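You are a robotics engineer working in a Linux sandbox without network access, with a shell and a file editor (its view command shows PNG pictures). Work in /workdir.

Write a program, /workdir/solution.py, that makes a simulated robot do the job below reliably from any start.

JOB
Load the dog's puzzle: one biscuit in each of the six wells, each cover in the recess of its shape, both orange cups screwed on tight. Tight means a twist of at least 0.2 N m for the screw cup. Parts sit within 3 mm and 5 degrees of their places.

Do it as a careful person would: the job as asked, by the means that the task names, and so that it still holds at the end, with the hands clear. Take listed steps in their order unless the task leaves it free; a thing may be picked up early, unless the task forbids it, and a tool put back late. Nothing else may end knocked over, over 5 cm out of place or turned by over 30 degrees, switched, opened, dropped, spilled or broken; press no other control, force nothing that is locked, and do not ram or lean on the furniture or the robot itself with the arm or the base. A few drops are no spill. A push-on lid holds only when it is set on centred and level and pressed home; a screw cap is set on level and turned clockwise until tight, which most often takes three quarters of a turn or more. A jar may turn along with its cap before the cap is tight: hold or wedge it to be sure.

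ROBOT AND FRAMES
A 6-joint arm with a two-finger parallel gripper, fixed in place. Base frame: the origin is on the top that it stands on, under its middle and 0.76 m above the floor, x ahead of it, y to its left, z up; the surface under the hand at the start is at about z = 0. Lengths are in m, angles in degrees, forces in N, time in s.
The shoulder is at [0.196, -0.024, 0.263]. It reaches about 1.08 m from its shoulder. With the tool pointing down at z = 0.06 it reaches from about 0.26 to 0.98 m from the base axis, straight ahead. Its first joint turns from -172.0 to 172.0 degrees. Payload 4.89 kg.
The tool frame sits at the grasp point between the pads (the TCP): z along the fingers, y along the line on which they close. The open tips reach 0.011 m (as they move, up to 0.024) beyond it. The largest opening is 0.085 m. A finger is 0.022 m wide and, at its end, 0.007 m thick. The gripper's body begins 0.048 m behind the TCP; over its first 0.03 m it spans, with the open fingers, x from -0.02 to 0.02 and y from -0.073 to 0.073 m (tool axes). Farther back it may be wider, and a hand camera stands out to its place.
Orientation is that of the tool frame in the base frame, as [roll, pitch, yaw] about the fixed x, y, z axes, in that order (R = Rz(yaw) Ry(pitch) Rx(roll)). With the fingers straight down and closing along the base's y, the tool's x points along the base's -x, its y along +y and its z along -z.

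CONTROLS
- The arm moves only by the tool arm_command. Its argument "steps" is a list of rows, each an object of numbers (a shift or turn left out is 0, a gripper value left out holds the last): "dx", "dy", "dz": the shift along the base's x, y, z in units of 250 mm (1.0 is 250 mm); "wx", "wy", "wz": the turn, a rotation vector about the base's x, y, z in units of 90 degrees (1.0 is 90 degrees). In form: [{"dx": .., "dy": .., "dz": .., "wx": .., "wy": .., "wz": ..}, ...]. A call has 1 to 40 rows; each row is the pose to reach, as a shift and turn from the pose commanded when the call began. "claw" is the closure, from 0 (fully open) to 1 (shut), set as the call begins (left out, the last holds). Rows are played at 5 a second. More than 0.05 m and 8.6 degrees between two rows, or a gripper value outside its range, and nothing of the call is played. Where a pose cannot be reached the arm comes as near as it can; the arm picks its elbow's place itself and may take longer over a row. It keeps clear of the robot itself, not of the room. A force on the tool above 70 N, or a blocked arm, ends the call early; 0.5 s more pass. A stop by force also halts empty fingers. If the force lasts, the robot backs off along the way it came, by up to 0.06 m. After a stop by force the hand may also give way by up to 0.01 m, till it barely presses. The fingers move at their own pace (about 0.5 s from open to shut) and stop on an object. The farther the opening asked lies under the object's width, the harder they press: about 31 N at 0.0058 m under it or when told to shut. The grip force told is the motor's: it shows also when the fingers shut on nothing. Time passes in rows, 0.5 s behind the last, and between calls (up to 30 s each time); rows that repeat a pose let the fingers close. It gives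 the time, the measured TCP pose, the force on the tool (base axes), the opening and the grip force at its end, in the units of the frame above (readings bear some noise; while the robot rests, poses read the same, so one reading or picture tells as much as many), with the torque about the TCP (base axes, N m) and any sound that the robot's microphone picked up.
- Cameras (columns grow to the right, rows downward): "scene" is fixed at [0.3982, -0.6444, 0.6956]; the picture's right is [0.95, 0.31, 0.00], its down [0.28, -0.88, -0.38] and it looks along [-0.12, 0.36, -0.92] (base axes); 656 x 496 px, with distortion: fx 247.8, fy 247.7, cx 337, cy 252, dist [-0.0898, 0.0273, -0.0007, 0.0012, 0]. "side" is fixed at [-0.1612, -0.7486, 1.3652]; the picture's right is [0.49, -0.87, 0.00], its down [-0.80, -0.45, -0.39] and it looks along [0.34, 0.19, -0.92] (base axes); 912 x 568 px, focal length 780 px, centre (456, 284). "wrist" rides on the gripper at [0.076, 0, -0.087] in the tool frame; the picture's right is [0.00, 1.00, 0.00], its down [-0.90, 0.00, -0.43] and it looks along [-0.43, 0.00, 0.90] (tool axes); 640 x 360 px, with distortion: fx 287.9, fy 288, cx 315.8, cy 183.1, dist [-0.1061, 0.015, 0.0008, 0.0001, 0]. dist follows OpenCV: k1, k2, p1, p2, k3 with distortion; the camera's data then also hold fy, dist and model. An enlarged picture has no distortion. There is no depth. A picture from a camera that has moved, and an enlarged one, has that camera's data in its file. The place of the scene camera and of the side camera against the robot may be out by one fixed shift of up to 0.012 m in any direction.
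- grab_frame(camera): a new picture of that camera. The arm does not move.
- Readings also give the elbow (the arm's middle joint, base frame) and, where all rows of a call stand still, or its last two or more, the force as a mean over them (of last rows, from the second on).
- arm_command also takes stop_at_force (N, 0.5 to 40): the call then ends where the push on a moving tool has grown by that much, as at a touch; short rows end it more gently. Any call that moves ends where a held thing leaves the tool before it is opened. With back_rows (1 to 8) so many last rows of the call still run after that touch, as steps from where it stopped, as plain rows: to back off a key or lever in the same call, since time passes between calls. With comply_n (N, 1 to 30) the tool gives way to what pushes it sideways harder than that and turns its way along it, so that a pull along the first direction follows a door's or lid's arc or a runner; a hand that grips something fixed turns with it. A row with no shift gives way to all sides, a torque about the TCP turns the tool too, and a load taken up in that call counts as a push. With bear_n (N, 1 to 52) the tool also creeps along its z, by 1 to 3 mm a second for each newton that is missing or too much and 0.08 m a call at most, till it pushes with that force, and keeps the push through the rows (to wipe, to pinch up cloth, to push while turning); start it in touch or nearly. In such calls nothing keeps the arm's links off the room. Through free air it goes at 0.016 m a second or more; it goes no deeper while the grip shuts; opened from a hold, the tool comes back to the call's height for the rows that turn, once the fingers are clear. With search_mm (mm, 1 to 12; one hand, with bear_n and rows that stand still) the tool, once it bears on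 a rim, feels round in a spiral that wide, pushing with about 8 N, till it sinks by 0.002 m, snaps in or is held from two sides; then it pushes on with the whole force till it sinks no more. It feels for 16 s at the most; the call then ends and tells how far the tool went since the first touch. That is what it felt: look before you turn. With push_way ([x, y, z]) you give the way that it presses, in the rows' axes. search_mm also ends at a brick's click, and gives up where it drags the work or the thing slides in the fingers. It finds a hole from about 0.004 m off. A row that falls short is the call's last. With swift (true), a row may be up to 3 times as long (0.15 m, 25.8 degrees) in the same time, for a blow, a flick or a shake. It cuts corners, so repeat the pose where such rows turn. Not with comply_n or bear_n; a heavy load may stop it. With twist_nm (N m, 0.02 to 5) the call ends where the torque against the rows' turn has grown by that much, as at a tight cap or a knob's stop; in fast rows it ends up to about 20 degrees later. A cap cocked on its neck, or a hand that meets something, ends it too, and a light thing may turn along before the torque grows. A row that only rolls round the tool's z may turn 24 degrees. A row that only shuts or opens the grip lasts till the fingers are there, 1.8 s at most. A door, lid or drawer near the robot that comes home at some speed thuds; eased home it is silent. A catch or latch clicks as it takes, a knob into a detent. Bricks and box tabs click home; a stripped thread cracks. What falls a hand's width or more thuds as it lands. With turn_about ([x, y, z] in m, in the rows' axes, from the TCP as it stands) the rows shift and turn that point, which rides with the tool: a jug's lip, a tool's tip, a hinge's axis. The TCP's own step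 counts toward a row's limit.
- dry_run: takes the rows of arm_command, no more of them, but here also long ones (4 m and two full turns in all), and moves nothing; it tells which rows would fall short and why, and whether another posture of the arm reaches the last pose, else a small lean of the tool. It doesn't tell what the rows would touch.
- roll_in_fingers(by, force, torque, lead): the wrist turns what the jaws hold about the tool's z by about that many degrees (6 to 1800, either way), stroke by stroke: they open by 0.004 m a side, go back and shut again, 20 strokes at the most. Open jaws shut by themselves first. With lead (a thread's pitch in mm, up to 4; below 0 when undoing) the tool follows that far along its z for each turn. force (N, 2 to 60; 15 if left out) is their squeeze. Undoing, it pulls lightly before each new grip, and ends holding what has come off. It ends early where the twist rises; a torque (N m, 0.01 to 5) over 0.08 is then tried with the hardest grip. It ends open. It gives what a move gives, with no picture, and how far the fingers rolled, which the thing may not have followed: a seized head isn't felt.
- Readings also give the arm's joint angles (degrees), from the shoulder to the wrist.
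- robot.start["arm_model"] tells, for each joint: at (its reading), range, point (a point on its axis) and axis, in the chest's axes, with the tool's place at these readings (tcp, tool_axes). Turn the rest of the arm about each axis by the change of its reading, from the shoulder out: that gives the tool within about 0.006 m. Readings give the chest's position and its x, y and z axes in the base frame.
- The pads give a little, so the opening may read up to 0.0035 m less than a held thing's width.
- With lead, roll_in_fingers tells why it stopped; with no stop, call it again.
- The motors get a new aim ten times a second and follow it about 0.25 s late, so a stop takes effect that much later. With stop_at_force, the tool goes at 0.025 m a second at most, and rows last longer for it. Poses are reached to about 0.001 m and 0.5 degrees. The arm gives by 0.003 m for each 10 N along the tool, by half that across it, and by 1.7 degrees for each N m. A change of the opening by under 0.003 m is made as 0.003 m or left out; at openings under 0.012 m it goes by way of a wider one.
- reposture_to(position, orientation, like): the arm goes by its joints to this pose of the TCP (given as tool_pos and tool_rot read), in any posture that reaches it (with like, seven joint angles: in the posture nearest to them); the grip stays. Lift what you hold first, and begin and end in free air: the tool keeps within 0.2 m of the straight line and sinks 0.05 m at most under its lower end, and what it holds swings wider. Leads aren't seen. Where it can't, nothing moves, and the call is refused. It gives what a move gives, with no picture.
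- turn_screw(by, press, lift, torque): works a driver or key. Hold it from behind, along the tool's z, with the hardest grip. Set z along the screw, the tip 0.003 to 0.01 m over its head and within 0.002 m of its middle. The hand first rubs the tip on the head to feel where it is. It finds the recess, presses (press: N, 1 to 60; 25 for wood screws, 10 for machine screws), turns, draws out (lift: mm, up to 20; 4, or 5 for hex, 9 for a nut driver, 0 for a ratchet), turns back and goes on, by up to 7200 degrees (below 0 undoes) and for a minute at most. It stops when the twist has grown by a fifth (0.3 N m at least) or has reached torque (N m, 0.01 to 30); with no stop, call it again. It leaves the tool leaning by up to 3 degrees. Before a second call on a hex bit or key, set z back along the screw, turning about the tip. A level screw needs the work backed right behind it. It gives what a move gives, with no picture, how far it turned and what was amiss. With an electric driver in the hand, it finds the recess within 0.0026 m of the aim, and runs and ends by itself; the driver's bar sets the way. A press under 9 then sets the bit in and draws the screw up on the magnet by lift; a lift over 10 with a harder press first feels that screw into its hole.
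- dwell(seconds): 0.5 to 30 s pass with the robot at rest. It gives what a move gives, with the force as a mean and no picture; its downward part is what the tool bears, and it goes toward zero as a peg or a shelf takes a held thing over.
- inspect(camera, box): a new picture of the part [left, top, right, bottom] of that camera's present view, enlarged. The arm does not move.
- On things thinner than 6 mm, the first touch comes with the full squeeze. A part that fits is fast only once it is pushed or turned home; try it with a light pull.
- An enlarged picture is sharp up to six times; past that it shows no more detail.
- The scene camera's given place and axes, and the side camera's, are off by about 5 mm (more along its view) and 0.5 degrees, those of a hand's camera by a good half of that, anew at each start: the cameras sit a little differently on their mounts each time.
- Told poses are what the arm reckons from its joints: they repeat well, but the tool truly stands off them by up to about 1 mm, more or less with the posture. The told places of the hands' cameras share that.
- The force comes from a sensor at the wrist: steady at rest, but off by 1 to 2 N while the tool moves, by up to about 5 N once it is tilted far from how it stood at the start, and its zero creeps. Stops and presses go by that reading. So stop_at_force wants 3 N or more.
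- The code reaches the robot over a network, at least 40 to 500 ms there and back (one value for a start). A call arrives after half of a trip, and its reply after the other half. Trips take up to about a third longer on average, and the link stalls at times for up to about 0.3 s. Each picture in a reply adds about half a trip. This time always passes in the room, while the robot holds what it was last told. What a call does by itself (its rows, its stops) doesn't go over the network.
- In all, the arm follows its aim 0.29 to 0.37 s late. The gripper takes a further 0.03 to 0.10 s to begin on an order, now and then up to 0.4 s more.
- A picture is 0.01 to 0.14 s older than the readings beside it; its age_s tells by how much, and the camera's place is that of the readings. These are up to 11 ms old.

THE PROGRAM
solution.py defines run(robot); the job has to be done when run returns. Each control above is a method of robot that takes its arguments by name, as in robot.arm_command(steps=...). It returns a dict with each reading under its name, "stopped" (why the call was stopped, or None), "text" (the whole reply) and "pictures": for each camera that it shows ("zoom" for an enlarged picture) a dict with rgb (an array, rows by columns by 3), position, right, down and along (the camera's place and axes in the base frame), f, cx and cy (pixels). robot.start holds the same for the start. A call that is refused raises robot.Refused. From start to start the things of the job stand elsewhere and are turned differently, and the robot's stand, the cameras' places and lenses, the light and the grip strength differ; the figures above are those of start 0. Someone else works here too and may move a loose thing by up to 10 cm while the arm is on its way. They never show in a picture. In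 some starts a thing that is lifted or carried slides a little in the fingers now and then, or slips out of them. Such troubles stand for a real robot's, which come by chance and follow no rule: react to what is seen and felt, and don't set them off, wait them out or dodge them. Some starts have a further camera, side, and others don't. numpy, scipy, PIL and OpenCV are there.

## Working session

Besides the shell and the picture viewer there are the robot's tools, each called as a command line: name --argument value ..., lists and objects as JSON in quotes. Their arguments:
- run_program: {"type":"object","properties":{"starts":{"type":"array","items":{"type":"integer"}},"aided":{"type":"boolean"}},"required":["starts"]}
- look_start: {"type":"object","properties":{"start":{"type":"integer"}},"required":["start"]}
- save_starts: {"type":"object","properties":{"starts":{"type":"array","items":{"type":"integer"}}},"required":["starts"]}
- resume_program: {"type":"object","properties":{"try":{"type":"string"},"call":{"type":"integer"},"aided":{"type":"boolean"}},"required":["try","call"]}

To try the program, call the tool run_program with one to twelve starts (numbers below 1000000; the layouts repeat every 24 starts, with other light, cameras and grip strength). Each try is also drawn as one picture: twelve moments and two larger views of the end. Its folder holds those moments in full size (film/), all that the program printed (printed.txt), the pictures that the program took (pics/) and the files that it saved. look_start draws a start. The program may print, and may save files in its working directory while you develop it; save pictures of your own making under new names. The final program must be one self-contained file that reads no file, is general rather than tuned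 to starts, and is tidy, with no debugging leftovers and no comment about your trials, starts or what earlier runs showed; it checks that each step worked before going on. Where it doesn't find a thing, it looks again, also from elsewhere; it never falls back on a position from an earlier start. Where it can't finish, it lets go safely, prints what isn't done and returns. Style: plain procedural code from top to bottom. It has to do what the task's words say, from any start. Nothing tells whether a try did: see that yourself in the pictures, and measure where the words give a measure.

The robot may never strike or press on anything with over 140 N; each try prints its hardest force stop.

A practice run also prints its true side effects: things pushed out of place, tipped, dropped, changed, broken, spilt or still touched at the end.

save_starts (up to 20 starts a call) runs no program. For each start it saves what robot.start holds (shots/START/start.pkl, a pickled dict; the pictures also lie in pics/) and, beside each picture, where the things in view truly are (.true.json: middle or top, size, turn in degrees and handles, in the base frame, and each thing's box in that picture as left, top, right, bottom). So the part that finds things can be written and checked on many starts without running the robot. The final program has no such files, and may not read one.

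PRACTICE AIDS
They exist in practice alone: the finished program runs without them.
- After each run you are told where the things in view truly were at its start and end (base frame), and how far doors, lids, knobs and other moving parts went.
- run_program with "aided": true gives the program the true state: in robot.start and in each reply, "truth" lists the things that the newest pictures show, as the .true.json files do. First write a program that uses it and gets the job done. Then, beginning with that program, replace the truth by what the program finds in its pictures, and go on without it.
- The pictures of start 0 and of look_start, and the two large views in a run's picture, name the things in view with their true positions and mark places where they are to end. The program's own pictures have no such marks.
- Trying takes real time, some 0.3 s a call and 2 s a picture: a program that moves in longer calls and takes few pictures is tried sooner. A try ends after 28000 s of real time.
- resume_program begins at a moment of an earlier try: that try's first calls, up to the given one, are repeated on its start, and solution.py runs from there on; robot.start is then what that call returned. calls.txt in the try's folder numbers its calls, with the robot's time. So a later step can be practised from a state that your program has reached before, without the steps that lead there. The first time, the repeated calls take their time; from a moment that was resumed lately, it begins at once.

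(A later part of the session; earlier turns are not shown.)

```bash
cd /workdir/runs/013_start33; F() { grep -v -E '^ *(search) .*arr\(|^ *search (biscuit|cup|square|pentagon|round|hexagon) \(v[0-9]+\) '; }; sed -n 306,960p log.txt | F | cut -c1-200
```

```text
 [107s #53] load_biscuit pentagon
  [107s #53] take biscuit
   [107s #53] survey [ 104.6 -493.2    0. ] 0.2
    look_at True [-87.2   0.5   0.1  -0.6 -15.  -92.5]
    note_parts bis(102,-492 0.78) bis(57,-407 0.76) bis(149,-391 0.70) bis(219,-355 0.68) bis(271,-423 0.65) bis(123,-281 0.65) cup(722,-401 0.82) cup(824,-300 0.80) rou(823,-406 0.80) hex(924,-299 0.
    -> survey True
   refine biscuit (<105.4 -491.8 -0.0 y103.5 t1.3>,0.8235)
   refine biscuit (<105.3 -492.0 0.0 y103.4 t0.0>,0.8235)
   approach (waist,<105.3 -492.0 26.4 y103.4 t0.0>) [-100.5    0.5    0.     0.    -0.   -23.9]
   search biscuit (v57,v60) (<105.3 -491.9 -0.5 y103.1 t1.0>,0.7262)
   refine biscuit (<105.5 -492.0 -0.2 y103.4 t0.5>,0.9032)
   refine biscuit (<105.4 -492.0 0.0 y103.4 t0.0>,0.9032)
   approach (waist,<105.4 -492.0 26.4 y103.4 t0.0>) [-100.5    0.5    0.     0.    -0.   -23.8]
   feel_to False goal <105.4 -492.0 26.4 y103.4 t0.0> at <105.4 -492.0 26.4 y103.4 t0.0> F [-0.4, 0.1, 0.4]
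   set_opening 0.0130 -> 0.0184 19.5N
  [130s #65] line_up fn 0.035
    refine biscuit (<606.2 -304.7 57.2 y150.1 t1.8>,0.7966)
    refine biscuit (<606.2 -304.7 57.2 y150.1 t1.8>,0.7966)
    refine biscuit (<603.1 -298.9 64.6 y152.8 t53.2>,0.4468)
   check_grip grip <0.0 0.0 26.4 y-0.0 t0.0> [ -0.   0. 180.]
   refine puzzle (<518.8 -350.9 0.0 y0.1 t0.0>,0.8261)
   refine puzzle (<518.7 -350.8 0.2 y0.1 t0.0>,0.8235)
   -> line_up <606.7 -305.6 49.0 y150.1 t0.0>
  feel_to False goal <606.7 -305.6 49.0 y150.1 t0.0> at <606.7 -305.6 49.0 y150.1 t0.4> F [-0.5, 0.4, 0.0]
  set_opening 0.0244 -> 0.0244 0.0N
  [145s #73] holds_biscuit pentagon
   look_at True [-39.6   0.7   0.1  14.8  -2.7 -10.1]
   refine puzzle (<518.8 -350.9 0.2 y0.1 t0.0>,0.8605)
   refine puzzle (<518.8 -350.9 0.1 y0.1 t0.0>,0.8605)
   refine biscuit (<606.6 -305.7 9.1 y150.3 t0.0>,0.8235)
   -> holds_biscuit True
 [151s #78] load_biscuit hexagon
  [151s #78] take biscuit
   [151s #78] survey [  57.2 -406.8    0. ] 0.2
    look_at True [-105.3    0.4    0.1   14.5   -3.8  -14.4]
    note_parts bis(61,-406 0.74) bis(218,-352 0.70) bis(148,-387 0.68) bis(271,-423 0.65) bis(123,-281 0.65) cup(722,-401 0.82) cup(824,-300 0.80) rou(823,-406 0.80) hex(924,-299 0.80) pen(723,-299 0.
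    -> survey True
   refine biscuit (<57.4 -406.1 -0.2 y120.0 t1.1>,0.8235)
   refine biscuit (<57.4 -406.3 0.0 y119.9 t0.0>,0.8235)
   approach (waist,<58.3 -407.9 27.7 y119.9 t8.0>) [-105.9    0.4    0.     5.6   -5.7  -45.5]
   search biscuit (v82,v85) (<57.7 -406.3 -0.5 y119.8 t1.0>,0.6651)
   refine biscuit (<57.7 -406.1 -0.1 y119.9 t1.2>,0.9032)
   refine biscuit (<57.5 -406.2 0.0 y119.9 t0.0>,0.9032)
   approach (waist,<58.5 -407.8 27.7 y119.9 t8.0>) [-105.9    0.4    0.     5.6   -5.7  -45.5]
   feel_to False goal <58.5 -407.8 27.7 y119.9 t8.0> at <58.5 -407.8 27.7 y119.9 t8.0> F [-0.5, -0.5, 0.4]
   set_opening 0.0130 -> 0.0187 22.6N
  [174s #90] line_up fn 0.035
    refine biscuit (<607.8 -395.7 56.0 y-180.0 t7.4>,0.7586)
    refine biscuit (<607.8 -395.7 55.9 y-180.0 t7.5>,0.7627)
    refine biscuit (<607.8 -395.7 55.9 y-180.0 t7.4>,0.7586)
   check_grip grip <-2.0 -0.0 27.6 y0.0 t8.0> [-12.6  -0.  179.6]
   refine puzzle (<518.7 -350.9 0.1 y0.0 t0.0>,0.8261)
   refine puzzle (<518.9 -350.6 -0.6 y-0.0 t0.0>,0.8261)
   -> line_up <605.7 -395.6 49.6 y180.0 t0.0>
  feel_to False goal <605.7 -395.6 49.6 y180.0 t0.0> at <605.7 -395.6 49.6 y180.0 t0.4> F [-0.2, 0.2, -0.3]
  set_opening 0.0247 -> 0.0248 0.0N
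  [190s #98] holds_biscuit hexagon
   look_at True [-45.7   0.7   0.1  14.8  -2.5  -9.5]
   refine puzzle (<518.6 -350.8 -0.6 y0.1 t0.0>,0.8378)
   refine puzzle (<518.6 -350.9 -0.3 y0.1 t0.0>,0.8378)
   refine biscuit (<606.9 -395.5 8.7 y-0.0 t0.0>,0.8235)
   -> holds_biscuit True
 [197s #103] load_biscuit far neck
  [197s #103] take biscuit
   [197s #103] survey [ 218.  -351.6   10. ] 0.2
    look_at True [-81.4   0.4   0.1  14.5  -4.  -15.1]
    note_parts bis(218,-349 0.77) bis(148,-387 0.72) bis(270,-423 0.66) bis(123,-281 0.65) cup(722,-401 0.82) cup(824,-300 0.80) rou(823,-406 0.80) hex(924,-299 0.80) pen(723,-299 0.78) squ(713,-493 0
    -> survey True
   refine biscuit (<219.8 -351.3 9.6 y17.8 t0.8>,0.8235)
   refine biscuit (<219.8 -351.4 10.0 y17.8 t0.0>,0.8235)
   approach (waist,<219.8 -351.4 36.4 y-162.2 t0.0>) [ -85.9    0.4    0.     0.     0.  -103.7]
   search biscuit (v107,v110) (<219.9 -351.3 9.4 y18.0 t0.2>,0.749)
   refine biscuit (<219.7 -351.4 9.7 y17.8 t0.4>,0.8952)
   refine biscuit (<219.8 -351.4 10.0 y17.8 t0.0>,0.8952)
   approach (waist,<219.8 -351.4 36.4 y-162.2 t0.0>) [ -85.9    0.4    0.     0.     0.  -103.7]
   feel_to False goal <219.8 -351.4 36.4 y-162.2 t0.0> at <219.8 -351.4 36.4 y-162.2 t0.0> F [-0.3, -0.3, -0.4]
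   set_opening 0.0130 -> 0.018 17.0N
  [220s #115] line_up fn 0.035
    refine biscuit (<518.5 -306.5 75.5 y60.0 t1.4>,0.7931)
    refine biscuit (<516.3 -310.6 76.3 y57.9 t23.2>,0.4828)
    refine biscuit (<517.3 -314.8 76.1 y53.6 t63.2>,0.3333)
   check_grip grip <0.0 -0.0 26.4 y-180.0 t0.0> [ 0. -0.  0.]
   refine puzzle (<519.2 -350.4 -0.3 y0.1 t0.0>,0.9055)
   refine puzzle (<519.1 -350.5 -0.1 y0.1 t0.0>,0.9055)
   -> line_up <519.0 -305.5 67.8 y-119.9 t0.0>
  feel_to False goal <519.0 -305.5 67.8 y-119.9 t0.0> at <519.0 -305.5 67.8 y-119.9 t0.5> F [-0.5, 0.0, -0.3]
  set_opening 0.0240 -> 0.0244 0.1N
  [235s #123] holds_biscuit far neck
   look_at True [-35.8   0.5   0.1  -0.6 -15.  -92.2]
   refine puzzle (<518.8 -350.9 -0.1 y0.1 t0.0>,0.88)
   refine puzzle (<518.8 -350.9 -0.0 y0.1 t0.0>,0.8812)
   refine biscuit (<519.5 -307.1 9.0 y59.6 t0.0>,0.7941)
   -> holds_biscuit True
 [240s #128] load_biscuit near neck
  [240s #128] take biscuit
   [240s #128] survey [ 148.4 -387.2   10. ] 0.2
    look_at True [-80.1   0.4   0.1  -0.8 -15.  -93.1]
    note_parts bis(148,-387 0.75) bis(124,-282 0.72) bis(270,-423 0.54) cup(722,-401 0.82) cup(824,-300 0.80) rou(823,-406 0.80) hex(924,-299 0.80) pen(723,-299 0.78) squ(713,-493 0.78)
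    -> survey True
   refine biscuit (<148.7 -387.2 9.6 y138.9 t0.9>,0.8235)
   refine biscuit (<148.7 -387.4 10.0 y138.9 t0.0>,0.8235)
   approach (waist,<148.7 -387.4 36.4 y138.9 t0.0>) [-96.8   0.4   0.    0.    0.  -55.7]
   search biscuit (v132,v135) (<149.0 -387.1 9.4 y139.0 t1.4>,0.6844)
   refine biscuit (<148.9 -387.1 9.8 y138.9 t1.1>,0.8952)
   refine biscuit (<148.8 -387.3 10.0 y138.8 t0.0>,0.8952)
   approach (waist,<148.8 -387.3 36.4 y138.8 t0.0>) [-96.8   0.4   0.    0.   -0.  -55.6]
   feel_to False goal <148.8 -387.3 36.4 y138.8 t0.0> at <148.8 -387.3 36.4 y138.8 t0.0> F [-0.1, -0.1, 0.4]
   set_opening 0.0130 -> 0.0192 22.2N
  [261s #140] line_up fn 0.035
    refine biscuit (<521.5 -395.2 74.1 y-179.5 t0.5>,0.7931)
    refine biscuit (<521.5 -395.2 74.1 y-179.5 t0.5>,0.7931)
    refine biscuit (<511.1 -395.5 80.6 y177.8 t48.8>,0.5273)
   check_grip grip <0.0 0.0 26.4 y0.0 t0.0> [  -0.   -0. -180.]
   refine puzzle (<518.8 -350.5 -0.0 y0.2 t0.0>,0.8442)
   refine puzzle (<518.8 -350.4 -0.3 y0.2 t0.0>,0.8442)
   -> line_up <519.0 -395.4 67.6 y-179.8 t0.0>
  feel_to False goal <519.0 -395.4 67.6 y-179.8 t0.0> at <519.0 -395.4 67.6 y-179.8 t0.0> F [-0.1, -0.4, 0.0]
  set_opening 0.0252 -> 0.0252 0.1N
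  [276s #148] holds_biscuit near neck
   look_at True [-42.7   0.6   0.1  -0.5 -15.  -92. ]
   refine puzzle (<518.5 -350.6 -0.3 y0.1 t0.0>,0.88)
   refine puzzle (<518.6 -350.6 0.0 y0.1 t0.0>,0.88)
   refine biscuit (<516.9 -396.6 9.0 y3.2 t0.0>,0.8088)
   -> holds_biscuit True
 [282s #153] load_biscuit square
  [282s #153] take biscuit
   [282s #153] survey [ 123.9 -281.5   10. ] 0.2
    look_at True [-96.7   0.3   0.1  14.2  -4.9 -18.9]
    note_parts bis(122,-278 0.75) bis(270,-423 0.54) cup(722,-401 0.82) cup(824,-300 0.80) rou(823,-406 0.80) hex(924,-299 0.80) pen(723,-299 0.78) squ(713,-493 0.78)
    -> survey True
   refine biscuit (<123.7 -280.1 9.7 y18.3 t1.7>,0.8235)
   refine biscuit (<123.9 -280.5 10.0 y18.3 t0.0>,0.8235)
   approach (ends,<124.9 -283.5 36.8 y108.3 t16.0>) [-98.1   0.3   0.   14.4  -7.  -25.5]
   search biscuit (v157,v160) (<123.7 -279.7 8.7 y18.3 t3.5>,0.7686)
   refine biscuit (<123.9 -280.5 8.8 y18.4 t0.4>,0.9032)
   refine biscuit (<123.9 -280.3 10.0 y18.4 t0.0>,0.9032)
   approach (ends,<124.9 -283.3 36.8 y108.4 t16.0>) [-98.1   0.3   0.   14.4  -7.1 -25.6]
   feel_to False goal <124.9 -283.3 36.8 y108.4 t16.0> at <124.9 -283.3 36.8 y108.4 t16.0> F [0.1, -0.9, 0.7]
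   set_opening 0.0340 -> 0.0396 18.7N
  [304s #165] line_up fn 0.03
    refine biscuit (<476.0 -350.0 62.4 y90.9 t0.8>,0.8)
   check_grip grip <-6.6 -0.1 29.4 y89.5 t17.1> [ 13.2 -13.6 -89.8]
   refine puzzle (<518.7 -350.7 0.0 y0.1 t0.0>,0.8588)
   refine puzzle (<518.7 -350.8 -0.5 y0.1 t0.0>,0.8605)
   -> line_up <477.0 -350.6 65.5 y179.5 t17.1>
  feel_to False goal <477.0 -350.6 62.5 y179.5 t17.1> at <477.0 -350.6 62.5 y179.5 t17.1> F [-0.4, 0.9, 1.0]
  set_opening 0.0530 -> 0.0536 0.0N
  [319s #173] load_biscuit square
   [319s #173] take biscuit
    [319s #173] survey [ 474.7 -350.8   32.5] 0.2
     look_at True [-52.    0.6   0.1  14.7  -3.  -11.4]
     note_parts cup(609,-308 0.31) bis(270,-423 0.54) cup(722,-401 0.82) cup(824,-300 0.80) rou(823,-406 0.80) hex(924,-299 0.80) pen(723,-299 0.78) squ(713,-493 0.78)
     -> survey True
    [322s #176] survey [ 270.4 -423.4   10. ] 0.2
     look_at True [-76.8   0.5   0.1  14.6  -3.4 -12.8]
     note_parts bis(270,-421 0.77) cup(609,-308 0.31) cup(722,-401 0.82) cup(824,-300 0.80) rou(823,-406 0.80) hex(924,-299 0.80) pen(723,-299 0.78) squ(713,-493 0.78)
     -> survey True
    refine biscuit (<270.5 -423.2 9.9 y147.1 t1.7>,0.8235)
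    refine biscuit (<270.6 -423.5 10.0 y147.1 t0.0>,0.8235)
    approach (waist,<270.6 -423.5 36.4 y147.1 t0.0>) [-80.    0.5   0.    0.    0.  -47.1]
    search biscuit (v180,v183) (<270.6 -423.5 9.2 y147.3 t0.8>,0.588)
    refine biscuit (<270.7 -423.0 9.8 y147.2 t1.8>,0.9032)
    refine biscuit (<270.7 -423.4 10.0 y147.0 t0.0>,0.9032)
    approach (waist,<270.7 -423.4 36.4 y147.0 t0.0>) [-80.    0.5   0.   -0.    0.  -47. ]
    feel_to False goal <270.7 -423.4 36.4 y147.0 t0.0> at <270.7 -423.4 36.4 y147.0 t0.0> F [-0.3, -0.3, 0.2]
    set_opening 0.0130 -> 0.018 19.1N
   [345s #188] line_up fn 0.035
     refine biscuit (<430.5 -305.7 55.3 y-179.7 t0.9>,0.7931)
     refine biscuit (<430.5 -305.7 55.3 y-179.7 t0.9>,0.7931)
     refine biscuit (<430.5 -305.7 55.3 y-179.7 t0.9>,0.7931)
    check_grip grip <0.0 0.0 26.4 y-0.0 t0.0> [  0.   0. 180.]
    refine puzzle (<519.1 -350.5 -0.5 y0.1 t0.0>,0.8033)
    refine puzzle (<518.9 -350.3 -0.1 y0.1 t0.0>,0.8033)
    -> line_up <430.8 -305.5 48.8 y-179.9 t0.0>
   feel_to False goal <430.8 -305.5 48.8 y-179.9 t0.0> at <430.8 -305.5 48.8 y-179.9 t0.0> F [-0.2, 0.4, 0.1]
   set_opening 0.0240 -> 0.0244 0.0N
   [357s #196] holds_biscuit square
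    look_at True [-41.9   0.5   0.1  -0.7 -15.  -92.5]
    refine puzzle (<519.0 -350.7 -0.1 y0.1 t0.0>,0.8788)
    refine puzzle (<519.0 -350.7 0.1 y0.1 t0.0>,0.8788)
    refine biscuit (<430.2 -305.3 9.1 y0.2 t0.0>,0.8235)
    -> holds_biscuit True
 [364s #201] load_biscuit round
  [364s #201] take biscuit
   [364s #201] survey [ 848.9 -354.2    0. ] 0.36
    look_at True [-25.5   0.9   0.3  -0.4 -15.  -91.4]
    search small board (v204) (<685.2 -435.9 0.0 y137.9 t0.0>,0.1611)
    search large board (v204) (<824.9 -351.7 0.0 y-1.0 t0.0>,0.2496)
    search plate (v204) (<1298.9 -129.2 0.0 y0.0 t0.0>,0)
```

```bash
cd /workdir/runs/013_start33; F() { grep -v -E '^ *(search) .*arr\(|^ *search (biscuit|cup|square|pentagon|round|hexagon) \(v[0-9]+\) '; }; sed -n 7482,8100p log.txt | F | cut -c1-520
```

```text
 [1225s #472] fit_cover square
  [1225s #472] take square
   [1225s #472] survey [ 712.  -493.6    0.1] 0.2
    look_at True [-38.6   0.8   0.1  -0.4 -15.  -91.5]
    note_parts squ(712,-493 0.80) cup(723,-402 0.77) cup(1370,-365 0.35) cup(176,145 0.35) squ(606,78 0.31) hex(923,-302 0.81) cup(825,-298 0.79) rou(824,-404 0.79) pen(723,-299 0.75) cup(1222,-42 0.30)
    -> survey True
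   refine square (<712.3 -493.1 -2.1 y99.1 t1.4>,0.8333)
   refine square (<711.7 -492.7 0.0 y99.5 t0.0>,0.8333)
   approach (knob,<711.7 -492.7 37.4 y-140.5 t0.0>) [-46.5   0.8   0.    0.    0.  -86.1]
   search square (v477,v480) (<712.1 -493.1 -1.1 y99.1 t1.6>,0.816)
   refine square (<712.2 -493.0 -1.1 y99.1 t1.2>,0.9008)
   refine square (<711.7 -492.7 0.0 y99.6 t0.0>,0.9008)
   approach (knob,<711.7 -492.7 37.4 y-140.4 t0.0>) [-46.5   0.8   0.   -0.    0.  -86.1]
   feel_to False goal <711.7 -492.7 37.4 y-140.4 t0.0> at <711.7 -492.7 37.4 y-140.4 t0.0> F [-0.7, 0.1, -0.1]
   set_opening 0.0120 -> 0.0173 18.1N
  [1254s #485] line_up fn 0.03
    refine square (<431.0 -304.7 57.8 y89.6 t0.8>,0.6591)
   check_grip grip <-1.3 0.6 39.0 y120.6 t1.3> [  1.1   0.6 -59.4]
   refine puzzle (<518.5 -350.7 0.1 y0.0 t0.0>,0.8588)
   refine puzzle (<518.5 -350.7 0.1 y0.0 t0.0>,0.8588)
   -> line_up <430.2 -307.6 68.0 y-149.4 t1.1>
   !! #491 arm_command stopped in row 5: the force on the tool changed by as much as was asked; the commanded pose now lies on the row's line, as far along as the tool got {}
  feel_to True goal <430.2 -307.6 65.0 y-149.4 t1.1> at <431.0 -306.7 71.8 y-149.2 t0.9> F [-0.3, 1.2, -0.3]
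  !! #492 arm_command t: 1266.3 tool_pos: [0.4307, -0.3061, 0.0658] tool_rot: [179.5, 0.1, -149.2] wrist_force: [0.2, -0.1, 0.5] mean force: [-0.51, 2.13, 4.87] moment: [-0.03, -0.08, -0.02] opening: 0.0173 grasp_force: 17.6 joint angles: [-55.8, 24.0, 0.0, 126.9, 150.3, 89.9, -86.6] elbow: [0.1631, -0.139, 0.6511] joints allow a turn about the tool's z of: [260.0, -80.0] the tool went since the first touch: [-0.0004, 0.0005, -0.0057] che {}
  set_opening 0.0360 -> 0.0364 0.1N
 [1270s #495] fit_cover pentagon
  [1270s #495] take pentagon
   [1270s #495] survey [ 723.1 -299.1   10.1] 0.2
    look_at True [-25.9   0.7   0.1  -0.4 -15.  -91.7]
    note_parts pen(724,-299 0.81) cup(824,-299 0.80) rou(824,-403 0.78) cup(625,-307 0.32) cup(723,-402 0.77) cup(1370,-365 0.35) cup(176,145 0.35) squ(606,78 0.31) hex(923,-302 0.81) cup(1222,-42 0.30)
    -> survey True
   refine pentagon (<723.5 -298.7 9.7 y144.1 t0.0>,0.831)
   refine pentagon (<723.5 -298.8 10.0 y144.1 t0.0>,0.831)
   approach (knob,<723.5 -298.8 47.4 y-125.9 t0.0>) [-34.9   0.7   0.   -0.    0.  -89. ]
   search pentagon (v499,v502) (<723.6 -298.6 10.2 y144.0 t0.5>,0.8517)
   refine pentagon (<723.5 -298.7 10.2 y144.1 t0.0>,0.8992)
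   refine pentagon (<723.6 -298.7 10.0 y144.1 t0.0>,0.8992)
   approach (knob,<723.6 -298.7 47.4 y-125.9 t0.0>) [-34.8   0.7   0.    0.   -0.  -88.9]
   feel_to False goal <723.6 -298.7 47.4 y-125.9 t0.0> at <723.6 -298.7 47.4 y-125.9 t0.0> F [-0.6, 0.3, 0.1]
   set_opening 0.0120 -> 0.0173 18.5N
  [1292s #507] line_up fn 0.03
    refine pentagon (<606.6 -304.0 57.6 y144.0 t2.4>,0.5122)
   check_grip grip <-1.5 0.4 38.4 y90.0 t2.7> [  2.2  -2.1 -89.9]
   refine puzzle (<518.6 -350.7 0.1 y0.0 t0.0>,0.85)
   refine puzzle (<518.6 -350.7 -0.3 y0.1 t0.0>,0.8519)
   -> line_up <607.2 -305.6 67.2 y-125.9 t2.7>
   !! #513 arm_command stopped in row 5: the force on the tool changed by as much as was asked; the commanded pose now lies on the row's line, as far along as the tool got {}
  feel_to True goal <607.2 -305.6 64.2 y-125.9 t2.7> at <608.1 -305.6 71.4 y-125.9 t2.6> F [-0.5, 0.6, -1.2]
  !! #514 arm_command t: 1307.1 tool_pos: [0.6068, -0.3052, 0.0661] tool_rot: [-179.4, -2.0, -125.3] wrist_force: [1.4, 0.0, -0.5] mean force: [-1.17, 0.91, 6.07] moment: [0.03, -0.07, -0.01] opening: 0.0173 grasp_force: 18.5 joint angles: [-40.8, 36.7, 0.0, 102.5, 140.0, 91.9, -95.5] elbow: [0.2569, -0.161, 0.604] joints allow a turn about the tool's z of: [270.0, -80.0] the tool went since the first touch: [-0.0014, 0.0006, -0.0003] che {}
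  set_opening 0.0360 -> 0.036 0.0N
 [1311s #517] fit_cover round
  [1311s #517] take round
   [1311s #517] survey [ 823.7 -403.2   10.1] 0.2
    look_at True [-29.2   0.9   0.1  -0.4 -15.  -91.4]
    note_parts cup(753,-318 0.81) rou(825,-403 0.80) cup(823,-298 0.76) cup(1370,-365 0.35) cup(176,145 0.35) squ(606,78 0.31) hex(923,-302 0.81) cup(1222,-42 0.30)
    -> survey True
   refine round (<823.7 -402.8 12.3 y66.8 t0.1>,0.8333)
   refine round (<823.9 -402.9 10.0 y66.8 t0.0>,0.8333)
   approach (knob,<823.9 -402.9 47.4 y-128.2 t0.0>) [-36.7   0.9   0.   -0.    0.  -88.6]
   search round (v521,v524) (<823.5 -402.8 10.9 y67.8 t0.7>,0.8442)
   refine round (<823.5 -402.9 10.7 y67.8 t0.2>,0.8992)
   refine round (<823.7 -402.8 10.0 y67.8 t0.0>,0.8992)
   approach (knob,<823.7 -402.8 47.4 y-127.2 t0.0>) [-36.7   0.9   0.    0.    0.  -89.6]
   feel_to False goal <823.7 -402.8 47.4 y-127.2 t0.0> at <823.7 -402.8 47.4 y-127.2 t0.0> F [-0.6, 0.3, -0.6]
   set_opening 0.0120 -> 0.0173 18.6N
  [1331s #529] line_up fn 0.03
    refine round (<431.3 -395.1 59.7 y29.2 t4.3>,0.5714)
   check_grip grip <-0.2 0.3 36.4 y166.1 t4.2> [  0.3  -4.2 -13.8]
   refine puzzle (<518.9 -350.3 -0.3 y0.1 t0.0>,0.7778)
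   refine puzzle (<518.9 -350.2 -0.5 y0.1 t0.0>,0.7778)
   -> line_up <433.4 -394.9 64.8 y-163.7 t4.2>
   !! #535 arm_command stopped in row 5: the force on the tool changed by as much as was asked; the commanded pose now lies on the row's line, as far along as the tool got {}
  feel_to True goal <433.4 -394.9 61.8 y-163.7 t4.2> at <433.5 -394.5 70.0 y-163.9 t4.2> F [0.0, 1.7, -0.9]
  !! #536 arm_command t: 1349.3 tool_pos: [0.4312, -0.3945, 0.065] tool_rot: [-179.7, -3.2, -162.4] wrist_force: [-0.9, 0.0, 0.6] mean force: [-0.69, 1.3, 6.62] moment: [0.0, -0.08, -0.04] opening: 0.0173 grasp_force: 18.5 joint angles: [-59.6, 29.7, 0.0, 116.3, 145.5, 93.2, -77.2] elbow: [0.1721, -0.1783, 0.6318] joints allow a turn about the tool's z of: [250.0, -90.0] the tool went since the first touch: [-0.0025, 0.0, -0.0049] chest p {}
  set_opening 0.0360 -> 0.036 0.0N
 [1353s #539] fit_cover hexagon
  [1353s #539] take hexagon
   [1353s #539] survey [ 922.7 -301.8   10.1] 0.2
    look_at True [ -20.8    0.9    0.1   -0.4  -15.  -121.6]
    note_parts hex(923,-299 0.81) cup(753,-318 0.81) cup(1370,-365 0.35) cup(176,145 0.35) squ(606,78 0.31) cup(1222,-42 0.30)
    -> survey True
   refine hexagon (<923.8 -298.9 10.0 y60.1 t0.2>,0.8065)
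   refine hexagon (<923.8 -298.8 10.0 y60.1 t0.0>,0.8065)
   approach (knob,<923.8 -298.8 47.4 y-89.9 t0.0>) [ -27.5    0.9    0.    -0.     0.  -117.6]
   search hexagon (v543,v546) (<923.9 -299.0 9.6 y60.7 t0.5>,0.8639)
   refine hexagon (<923.8 -298.8 9.7 y60.1 t0.1>,0.8919)
   refine hexagon (<923.8 -298.9 10.0 y60.1 t0.0>,0.8919)
   approach (knob,<923.8 -298.9 47.4 y-89.9 t0.0>) [ -27.5    0.9    0.    -0.     0.  -117.6]
   feel_to False goal <923.8 -298.9 47.4 y-89.9 t0.0> at <923.8 -298.9 47.4 y-89.9 t0.0> F [-0.1, 0.0, 0.0]
   set_opening 0.0120 -> 0.0173 18.9N
  [1376s #551] line_up fn 0.03
    refine hexagon (<606.1 -393.6 57.5 y60.8 t1.5>,0.6136)
   check_grip grip <-1.2 0.9 38.4 y-150.4 t1.4> [-1.1 -0.9 29.6]
   refine puzzle (<517.8 -350.8 -0.5 y-0.1 t0.0>,0.8481)
   refine puzzle (<517.9 -351.0 -0.2 y-0.0 t0.0>,0.8481)
   -> line_up <606.2 -396.5 67.3 y-90.4 t1.5>
   !! #557 arm_command stopped in row 5: the force on the tool changed by as much as was asked; the commanded pose now lies on the row's line, as far along as the tool got {}
  feel_to True goal <606.2 -396.5 64.3 y-90.4 t1.5> at <607.3 -396.7 71.7 y-90.5 t1.6> F [-0.6, 1.0, 0.1]
  !! #558 arm_command t: 1389.2 tool_pos: [0.6065, -0.3967, 0.0658] tool_rot: [-179.0, -0.8, -90.4] wrist_force: [-0.3, 0.8, 1.1] mean force: [-1.06, 2.61, 5.24] moment: [-0.02, -0.05, -0.02] opening: 0.0175 grasp_force: 19.4 joint angles: [-47.5, 41.1, 0.0, 93.9, 136.3, 89.8, -137.1] elbow: [0.254, -0.2008, 0.5832] joints allow a turn about the tool's z of: [310.0, -30.0] the tool went since the first touch: [-0.0007, 0.0001, -0.006] che {}
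  set_opening 0.0360 -> 0.0364 0.1N
 [1393s #561] screw_cup far neck
  [1393s #561] take cup
   [1393s #561] survey [ 752.6 -317.5   10. ] 0.2
    look_at True [-26.2   0.8   0.1  -0.4 -15.  -91.6]
    note_parts cup(753,-321 0.82) cup(824,-300 0.77) cup(1370,-365 0.35) cup(176,145 0.35) squ(606,78 0.31) cup(1222,-42 0.30)
    -> survey True
   refine cup (<752.7 -317.0 11.1 y94.0 t1.7>,0.8571)
   refine cup (<753.0 -317.4 10.0 y94.0 t0.0>,0.8571)
   approach (cup,<753.0 -317.4 36.3 y-116.0 t0.0>) [-34.7   0.8   0.   -0.    0.  -98.7]
   search cup (v565,v568) (<753.0 -317.5 10.3 y94.3 t0.2>,0.8637)
   refine cup (<753.0 -317.6 10.4 y94.0 t0.6>,0.9184)
   refine cup (<753.1 -317.4 10.0 y94.0 t0.0>,0.9184)
   approach (cup,<753.1 -317.4 36.3 y-116.0 t0.0>) [-34.7   0.8   0.    0.   -0.  -98.7]
   feel_to False goal <753.1 -317.4 36.3 y-116.0 t0.0> at <753.1 -317.4 36.3 y-116.0 t0.0> F [-0.4, 0.3, 0.0]
   set_opening 0.0530 -> 0.058 15.0N
  [1413s #573] line_up fn 0.025
    refine cup (<517.6 -306.2 72.5 y91.0 t0.9>,0.7455)
   check_grip grip <0.1 0.7 26.6 y149.2 t1.1> [ -1.    0.2 -30.8]
   refine puzzle (<518.2 -350.9 -0.2 y-0.0 t0.0>,0.8898)
   refine puzzle (<518.2 -350.8 -0.2 y-0.0 t0.0>,0.8898)
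   -> line_up <518.4 -306.1 74.3 y-120.8 t0.9>
   !! #579 arm_command stopped in row 8: the force on the tool changed by as much as was asked; the commanded pose now lies on the row's line, as far along as the tool got {}
  feel_to True goal <518.4 -306.1 66.3 y-120.8 t0.9> at <519.1 -305.3 68.6 y-121.1 t0.6> F [-0.2, 0.8, 0.0]
  set_opening 0.0760 -> 0.076 0.0N
  feel_to False goal <518.2 -305.8 68.3 y-120.0 t0.0> at <518.2 -305.8 68.3 y-120.0 t0.0> F [-0.2, 0.3, 0.0]
  !! #586 roll_in_fingers t: 1471.5 tool_pos: [0.5202, -0.3041, 0.0633] tool_rot: [179.8, -0.1, 107.6] wrist_force: [-0.3, 0.0, -0.1] mean force: [-0.41, 0.22, -0.19] moment: [0.04, -0.04, -0.03] opening: 0.072 grasp_force: 0.0 joint angles: [-47.6, 30.3, 0.0, 115.5, 145.9, 89.8, 24.8] elbow: [0.2098, -0.1542, 0.63] chest position: [-0.0, -0.0, 0.263] chest axes: [[1.0, 0.0, 0.0], [0.0, 1.0, 0.0], [0.0, 0.0, 1.0]] fingers rolled: 540.0 stroke {}
  set_opening 0.0760 -> 0.076 0.0N
 [1475s #589] screw_cup near neck
  [1475s #589] take cup
   [1475s #589] survey [ 824.  -299.8   10. ] 0.2
    look_at True [-38.6   0.8   0.1   4.5  14.3  72.2]
    note_parts cup(827,-301 0.81) cup(1370,-365 0.35) cup(176,145 0.35) squ(606,78 0.31) cup(1222,-42 0.30)
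    -> survey True
   refine cup (<826.2 -302.4 7.2 y30.2 t10.7>,0.8571)
   approach (cup,<823.4 -298.3 33.0 y120.1 t10.7>) [-29.3   0.8   0.   -9.6  -4.8  30.1]
   search cup (v593,v596) (<824.1 -299.2 9.9 y30.0 t0.8>,0.729)
   refine cup (<823.7 -298.8 10.2 y30.1 t0.4>,0.8776)
   refine cup (<823.8 -298.8 10.0 y30.1 t0.0>,0.8776)
   approach (cup,<823.8 -298.8 36.3 y120.1 t0.0>) [-30.8   0.8   0.    0.   -0.   29.1]
   feel_to False goal <823.8 -298.8 36.3 y120.1 t0.0> at <823.8 -298.8 36.3 y120.1 t0.0> F [-0.4, -0.1, -0.1]
   set_opening 0.0530 -> 0.058 16.4N
  [1497s #601] line_up fn 0.025
    refine cup (<517.9 -395.5 73.1 y-0.3 t0.5>,0.7736)
   check_grip grip <0.3 0.1 26.4 y90.6 t0.2> [  0.4   0.2 -89.4]
   refine puzzle (<516.8 -349.7 -0.2 y-2.4 t0.0>,0.8785)
   refine puzzle (<516.9 -349.6 0.1 y-2.3 t0.0>,0.8899)
   -> line_up <514.7 -394.9 74.6 y88.3 t0.6>
   !! #607 arm_command stopped in row 7: the force on the tool changed by as much as was asked; the commanded pose now lies on the row's line, as far along as the tool got {}
  feel_to True goal <514.7 -394.9 66.6 y88.3 t0.6> at <515.8 -393.5 68.9 y88.3 t0.4> F [-0.4, 0.4, 0.6]
  set_opening 0.0760 -> 0.076 0.1N
  feel_to False goal <515.0 -394.5 68.7 y87.7 t0.0> at <515.0 -394.5 68.7 y87.7 t0.0> F [-0.5, 0.1, 0.4]
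  !! #614 roll_in_fingers t: 1567.0 tool_pos: [0.5162, -0.394, 0.0639] tool_rot: [-179.8, 0.0, 133.9] wrist_force: [-0.6, -0.1, -0.1] mean force: [-0.59, 0.2, -0.39] moment: [0.05, -0.09, -0.04] opening: 0.072 grasp_force: 0.0 joint angles: [-53.6, 34.8, 0.0, 106.5, 141.3, 90.2, -7.4] elbow: [0.2102, -0.191, 0.612] chest position: [-0.0, -0.0, 0.263] chest axes: [[1.0, 0.0, 0.0], [0.0, 1.0, 0.0], [0.0, 0.0, 1.0]] fingers rolled: 545.0 strokes {}
  set_opening 0.0760 -> 0.076 0.0N
 [1571s #617] slide_card <463.6 -226.8 0.0 y0.2 t0.0>
  look_at True [-48.3   0.4   0.4   7.7  12.9  28.6]
  search card (v620) (<510.9 -221.0 0.0 y-1.3 t60.5>,0.3924)
  refine card (<510.2 -222.2 0.0 y-1.4 t60.5>,0.5833)
  feel_to False goal <514.0 -71.9 262.5 y178.6 t29.5> at <514.0 -71.9 262.5 y178.6 t29.5> F [0.2, 2.4, -1.9]
  set_opening 0.0000 -> 0.0032 34.1N
  feel_to False goal <467.4 -76.6 262.5 y178.6 t29.5> at <467.4 -76.6 262.5 y178.6 t29.5> F [0.4, 3.1, -1.4]
  set_opening 0.0350 -> 0.0348 0.0N
  look_at True [-54.3   0.4   0.4   8.5  12.4  25.3]
  search card (v630) (<466.2 -225.7 0.0 y-1.2 t60.5>,0.4333)
  refine card (<462.5 -227.7 0.0 y-2.0 t60.5>,0.625)
```

```bash
cd /workdir/runs/013_start33; ls; grep -n -i roll calls.txt | cut -c1-900; sed -n 486,495p calls.txt | cut -c1-300; cat ../../tmp/lib.py ../../tmp/tr.py ../../tmp/mg.py ../../tmp/ds.py
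```

```text
calls.txt
dump.pkl
film
film.png
log.txt
pics
printed.txt
solution.py
586:586 1471.5 s roll_in_fingers
614:614 1567.0 s roll_in_fingers
486 1254.4 s dry_run
487 1258.7 s arm_command
488 1259.0 s inspect
489 1259.4 s grab_frame
490 1261.3 s arm_command
491 1263.1 s arm_command
492 1266.3 s arm_command
493 1268.5 s arm_command
494 1270.4 s arm_command
495 1270.7 s inspect
import sys,glob,types
from ds import *
src=''.join(open(f).read() for f in sorted(glob.glob('/workdir/src/[a-y]_*.py')))
exec(compile(src,'sol','exec'),globals())
np.set_printoptions(precision=2,suppress=True,linewidth=200)
def init(L):
    W.mount_error=np.eye(4);W.table=0.0;W.clutter=[];W.card=None;W.boards={};W.puzzle=None;W.parts=[];W.held=None
    W.random=np.random.default_rng(0);note(L['start']);W.arm=arm_measures(L['start'])
def view_of(e):
    W.tool=e['tool'];W.opening=e['opening'];v=make_view(e['pic'],True);v.rgb=e['pic']['rgb'];return v
def draw(v,model,pose,im=None,col=(255,0,255),screens=[]):
    im=v.rgb.copy() if im is None else im
    e=unhidden(EDGES[model],pose,v,screens);p=apply(pose,e[:,:3]);n=e[:,3:6]@pose[:3,:3].T
    for q in project(v,p[facing_right(e,p,n,v)]):cv2.circle(im,(int(q[0]*8),int(q[1]*8)),10,col,-1,cv2.LINE_AA,3)
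    return im
def yaw_of(p):return np.degrees(np.arctan2(p[1,0],p[0,0]))
def wrap(a,p=360):return (a+p/2)%p-p/2
import json,glob,numpy as np
def truth(s):
    out=[]
    for f in glob.glob(f'/workdir/shots/{s}/pics/*.true.json'):
        for t in json.load(open(f))['things']:
            if not any(o['name']==t['name'] and o['centre']==t['centre'] for o in out): out.append(t)
    return out
if __name__=='__main__':
  names=set()
  for s in range(24):
    T=truth(s)
    names|={(t['name'],tuple(t['size'])) for t in T}
    p=[t for t in T if t['name']=='dog puzzle'][0]
    b=[t for t in T if t['name']=='bone biscuit']
    c=[t for t in T if 'cover' in t['name'] and 'board' not in t['name'] or 'cup' in t['name']]
    r=lambda t:np.hypot(*t['centre'][:2])
    a=lambda t:np.degrees(np.arctan2(t['centre'][1],t['centre'][0]))
    print(s,p['centre'],p['yaw'],'nb',len(b),'tilt',[t['tilt'] for t in b if t['tilt']],'r %.2f-%.2f'%(min(map(r,b)),max(map(r,b))),'az %.0f..%.0f'%(min(map(a,b)),max(map(a,b))),'| nc',len(c),'tilt',[(t['name'],t['tilt']) for t in c if t['tilt']],'r %.2f-%.2f'%(min(map(r,c)),max(map(r,c))),'az %.0f..%.0f'%(min(map(a,c)),max(map(a,c))), 'zmin',min(t['foot_top_z'][0] for t in T))
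  for n in sorted(names):print(n)
import sys,cv2,numpy as np
# usage: mg.py out ncol scale files...
out,nc,sc=sys.argv[1],int(sys.argv[2]),float(sys.argv[3])
ims=[cv2.imread(f) for f in sys.argv[4:]]
h=max(i.shape[0] for i in ims);w=max(i.shape[1] for i in ims)
o=[]
for i,f in zip(ims,sys.argv[4:]):
    c=np.zeros((h,w,3),np.uint8);c[:i.shape[0],:i.shape[1]]=i
    c=cv2.resize(c,None,fx=sc,fy=sc,interpolation=cv2.INTER_AREA if sc<1 else cv2.INTER_CUBIC)
    cv2.putText(c,f.split('/')[-1][:-4],(3,14),0,0.45,(0,255,0),1)
    o.append(c)
while len(o)%nc:o.append(np.zeros_like(o[0]))
cv2.imwrite(out,np.vstack([np.hstack(o[i:i+nc]) for i in range(0,len(o),nc)]))
import sys,pickle,glob;sys.path.insert(0,'/workdir')
import numpy as np,cv2
def runs():
    return {int(f.split('start')[1].split('/')[0]):f for f in sorted(glob.glob('/workdir/runs/01[01]_start*/log.pkl'))}
def load(s): return pickle.load(open(runs()[s],'rb'))
def mont(ims,nc,sc=1,out='/workdir/tmp/a.png',bgr=False):
    h=max(i.shape[0] for i in ims);w=max(i.shape[1] for i in ims);o=[]
    for i in ims:
        if i.ndim==2:i=np.dstack([i]*3)
        c=np.zeros((h,w,3),np.uint8);c[:i.shape[0],:i.shape[1]]=np.clip(i,0,255)
        o.append(cv2.resize(c,None,fx=sc,fy=sc,interpolation=cv2.INTER_AREA if sc<1 else cv2.INTER_CUBIC))
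    while len(o)%nc:o.append(np.zeros_like(o[0]))
    m=np.vstack([np.hstack(o[i:i+nc]) for i in range(0,len(o),nc)])
    cv2.imwrite(out,m if bgr else m[:,:,::-1])
```

```bash
cd /workdir/runs/013_start33; ls pics | sed -n '1,400p' | tr '\n' ' '; ls ../; ls ../007*/ ; tail -30 ../007*/printed.txt | cut -c1-600
```

```text
000_scene.json 000_scene.png 000_side.json 000_side.png 000_wrist.json 000_wrist.png 004_wrist.json 004_wrist.png 006_wrist.json 006_wrist.png 009_wrist.json 009_wrist.png 011_wrist.json 011_wrist.png 015_wrist.json 015_wrist.png 020_wrist.json 020_wrist.png 023_wrist.json 023_wrist.png 037_wrist.json 037_wrist.png 042_wrist.json 042_wrist.png 045_wrist.json 045_wrist.png 058_wrist.json 058_wrist.png 062_wrist.json 062_wrist.png 067_wrist.json 067_wrist.png 071_wrist.json 071_wrist.png 072_zoom.json 072_zoom.png 076_zoom.json 076_zoom.png 086_zoom.json 086_zoom.png 087_wrist.json 087_wrist.png 095_wrist.json 095_wrist.png 096_zoom.json 096_zoom.png 101_wrist.json 101_wrist.png 102_zoom.json 102_zoom.png 105_zoom.json 105_zoom.png 115_zoom.json 115_zoom.png 116_wrist.json 116_wrist.png 124_wrist.json 124_wrist.png 125_zoom.json 125_zoom.png 129_wrist.json 129_wrist.png 130_zoom.json 130_zoom.png 134_zoom.json 134_zoom.png 143_zoom.json 143_zoom.png 144_wrist.json 144_wrist.png 152_wrist.json 152_wrist.png 153_zoom.json 153_zoom.png 158_wrist.json 158_wrist.png 159_zoom.json 159_zoom.png 162_zoom.json 162_zoom.png 171_zoom.json 171_zoom.png 172_wrist.json 172_wrist.png 180_wrist.json 180_wrist.png 181_zoom.json 181_zoom.png 186_wrist.json 186_wrist.png 187_zoom.json 187_zoom.png 190_zoom.json 190_zoom.png 199_zoom.json 199_zoom.png 200_wrist.json 200_wrist.png 207_wrist.json 207_wrist.png 211_wrist.json 211_wrist.png 212_zoom.json 212_zoom.png 215_zoom.json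 215_zoom.png 224_zoom.json 224_zoom.png 225_wrist.json 225_wrist.png 232_wrist.json 232_wrist.png 233_zoom.json 233_zoom.png 238_wrist.json 238_wrist.png 242_wrist.json 242_wrist.png 246_wrist.json 246_wrist.png 249_wrist.json 249_wrist.png 252_wrist.json 252_wrist.png 257_wrist.json 257_wrist.png 262_wrist.json 262_wrist.png 265_wrist.json 265_wrist.png 268_wrist.json 268_wrist.png 273_wrist.json 273_wrist.png 276_wrist.json 276_wrist.png 279_wrist.json 279_wrist.png 284_wrist.json 284_wrist.png 288_wrist.json 288_wrist.png 293_wrist.json 293_wrist.png 296_wrist.json 296_wrist.png 299_wrist.json 299_wrist.png 302_wrist.json 302_wrist.png 307_wrist.json 307_wrist.png 311_wrist.json 311_wrist.png 315_wrist.json 315_wrist.png 318_wrist.json 318_wrist.png 322_wrist.json 322_wrist.png 325_wrist.json 325_wrist.png 329_wrist.json 329_wrist.png 333_wrist.json 333_wrist.png 338_wrist.json 338_wrist.png 342_wrist.json 342_wrist.png 345_wrist.json 345_wrist.png 348_wrist.json 348_wrist.png 352_wrist.json 352_wrist.png 356_wrist.json 356_wrist.png 360_wrist.json 360_wrist.png 364_wrist.json 364_wrist.png 367_wrist.json 367_wrist.png 371_wrist.json 371_wrist.png 374_wrist.json 374_wrist.png 379_wrist.json 379_wrist.png 383_wrist.json 383_wrist.png 386_wrist.json 386_wrist.png 389_wrist.json 389_wrist.png 392_wrist.json 392_wrist.png 396_wrist.json 396_wrist.png 399_wrist.json 399_wrist.png 402_wrist.json 402_wrist.png 406_wrist.json 406_wrist.png 411_wrist.json 411_wrist.png 414_wrist.json 414_wrist.png 417_wrist.json 417_wrist.png 421_wrist.json 421_wrist.png 425_wrist.json 425_wrist.png 429_wrist.json 429_wrist.png 433_wrist.json 433_wrist.png 437_wrist.json 437_wrist.png 441_wrist.json 441_wrist.png 444_wrist.json 444_wrist.png 447_wrist.json 447_wrist.png 451_wrist.json 451_wrist.png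 455_wrist.json 455_wrist.png 459_wrist.json 459_wrist.png 462_wrist.json 462_wrist.png 466_wrist.json 466_wrist.png 469_wrist.json 469_wrist.png 472_wrist.json 472_wrist.png 476_wrist.json 476_wrist.png 481_wrist.json 481_wrist.png 485_wrist.json 485_wrist.png 488_wrist.json 488_wrist.png 491_wrist.json 491_wrist.png 494_wrist.json 494_wrist.png 497_wrist.json 497_wrist.png 502_wrist.json 502_wrist.png 506_wrist.json 506_wrist.png 509_wrist.json 509_wrist.png 512_wrist.json 512_wrist.png 516_wrist.json 516_wrist.png 519_wrist.json 519_wrist.png 523_wrist.json 523_wrist.png 527_wrist.json 527_wrist.png 531_wrist.json 531_wrist.png 532_zoom.json 532_zoom.png 535_zoom.json 535_zoom.png 543_zoom.json 543_zoom.png 544_wrist.json 544_wrist.png 550_zoom.json 550_zoom.png 554_wrist.json 554_wrist.png 555_zoom.json 555_zoom.png 558_zoom.json 558_zoom.png 566_zoom.json 566_zoom.png 567_wrist.json 567_wrist.png 573_zoom.json 573_zoom.png 576_wrist.json 576_wrist.png 577_zoom.json 577_zoom.png 580_zoom.json 580_zoom.png 588_zoom.json 588_zoom.png 589_wrist.json 589_wrist.png 596_zoom.json 596_zoom.png 599_wrist.json 599_wrist.png 600_zoom.json 600_zoom.png 603_zoom.json 603_zoom.png 611_zoom.json 611_zoom.png 612_wrist.json 612_wrist.png 618_zoom.json 618_zoom.png 621_wrist.json 621_wrist.png 622_zoom.json 622_zoom.png 625_zoom.json 625_zoom.png 633_zoom.json 633_zoom.png 634_wrist.json 634_wrist.png 640_zoom.json 640_zoom.png 647_zoom.json 647_zoom.png 650_wrist.json 650_wrist.png 651_zoom.json 651_zoom.png 654_zoom.json 654_zoom.png 663_zoom.json 663_zoom.png 664_wrist.json 664_wrist.png 669_zoom.json 669_zoom.png 676_zoom.json 676_zoom.png 680_wrist.json 680_wrist.png 690_wrist.json 690_wrist.png 002_start1
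004_start9
005_start9
006_start9
007_start9
008_start13
009_start33
010_start33
010_start37
011_start24
011_start25
011_start26
011_start27
011_start28
011_start30
011_start34
011_start36
011_start44
011_start46
011_start47
012_start33
013_start33
calls.txt
film
film.png
pics
printed.txt
solution.py
grip 0.0700 217.7 [0.5219, -0.3942, 0.0589] [179.5, 0.2, 149.8] F [-0.82, -1.32, 1.12] M [0.21, -0.07, -0.01] 0.07 0.0 None []
[ 0.5213 -0.3941  0.0615] 222.4 [0.5211, -0.3942, 0.0613] [180.0, -0.2, -89.8] F [-0.37, -1.03, -0.03] M [0.12, -0.04, 0.0] 0.07 0.2 None []
[ 0.5213 -0.3941  0.0615] 223.9 [0.5211, -0.3942, 0.0612] [180.0, -0.2, -90.3] F [-0.15, -0.97, 0.02] M [0.11, 0.0, -0.01] 0.07 0.1 None []
grip 0.0000 226.0 [0.5214, -0.3942, 0.0616] [-179.9, -0.1, -90.2] F [-0.17, -0.93, 0.39] M [0.15, -0.06, -0.01] 0.0588 42.9 None []
turn[ 0.5214 -0.3942  0.0616] 229.0 [0.5215, -0.3943, 0.0614] [-179.9, -0.1, -113.8] F [-1.11, 0.41, 5.37] M [0.15, -0.03, 0.03] 0.0588 42.3 None []
turn[ 0.5215 -0.3943  0.0614] 232.2 [0.5216, -0.3944, 0.0611] [-179.9, 0.0, -137.9] F [-0.27, -1.65, 4.91] M [-0.06, -0.13, 0.01] 0.0588 42.7 None []
turn[ 0.5216 -0.3944  0.0611] 236.6 [0.5216, -0.3944, 0.0608] [-179.7, 0.1, -161.6] F [-0.4, -1.49, 4.98] M [-0.17, -0.15, 0.18] 0.0588 42.5 None []
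turn[ 0.5216 -0.3944  0.0608] 239.0 [0.5214, -0.3945, 0.0607] [-179.7, 0.3, -173.8] F [0.0, -0.9, 1.1] M [0.08, -0.1, 0.0] 0.0588 42.2 stopped in row 6: the torque grew by the amount asked; the commanded pose is now the measured one ['stopped in row 6: the torque grew by the amount asked; the commanded pose is now the measured one']
    [([0.521, -0.394, 0.048], -158.0, 0)]
t: 239.0
tool_pos: [0.5214, -0.3945, 0.0607]
tool_rot: [-179.7, 0.3, -173.8]
wrist_force: [0.0, -0.9, 1.1]
moment: [0.08, -0.1, 0.0]
opening: 0.0588
grasp_force: 42.2
joint angles: [-53.3, 35.5, 0.0, 106.1, 142.0, 89.9, -59.5]
elbow: [0.2131, -0.1942, 0.6091]
joints allow a turn about the tool's z of: [230.0, -110.0]
chest position: [0.0001, 0.0001, 0.2629]
chest axes: [[1.0, 0.0, 0.0], [0.0, 1.0, 0.0], [0.0, 0.0, 1.0]]
stopped in row 6: the torque grew by the amount asked; the commanded pose is now the measured one
dwell 240.9 [0.5214, -0.3944, 0.0607] [-179.4, 0.3, -173.8] F [-0.22, -0.39, 0.61] M [0.04, -0.09, -0.03] 0.0588 42.5 None []
more[ 0.5214 -0.3944  0.0607] 242.7 [0.5215, -0.3944, 0.0607] [-179.3, 0.2, -173.9] F [-0.85, 0.32, 0.69] M [-0.43, -0.2, 0.34] 0.0588 42.9 None []
more[ 0.5215 -0.3944  0.0607] 245.8 [0.5215, -0.3943, 0.0607] [-179.1, 0.1, -174.1] F [-0.31, -0.11, 0.57] M [-0.04, -0.01, 0.43] 0.0588 42.9 None []
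more[ 0.5215 -0.3943  0.0607] 249.0 [0.5214, -0.3943, 0.0606] [-179.0, 0.2, -174.1] F [-0.45, 0.55, 0.41] M [-0.3, 0.13, 0.55] 0.0588 42.5 None []
    [([0.521, -0.394, 0.048], -158.0, 0)]
grip 0.0750 252.9 [0.5216, -0.3944, 0.0607] [-179.6, 0.2, -175.1] F [-0.8, -0.44, 0.46] M [0.12, -0.17, 0.0] 0.0749 0.0 None []
[ 0.5213 -0.3941  0.12  ] 254.7 [0.5216, -0.3941, 0.1198] [-179.5, 0.2, -175.1] F [-0.59, -0.45, 0.58] M [0.12, -0.09, 0.0] 0.0749 0.0 None []
    [([0.521, -0.394, 0.048], -158.0, 0)]
```

```bash
cd /workdir/runs/013_start33/pics; python ../../../tmp/mg.py /workdir/tmp/a.png 3 0.75 207_wrist.png 543_zoom.png 544_wrist.png 550_zoom.png 633_zoom.png 634_wrist.png 640_zoom.png 647_zoom.png 669_zoom.png 676_zoom.png 086_zoom.png 096_zoom.png
```

```text
(no output)
```

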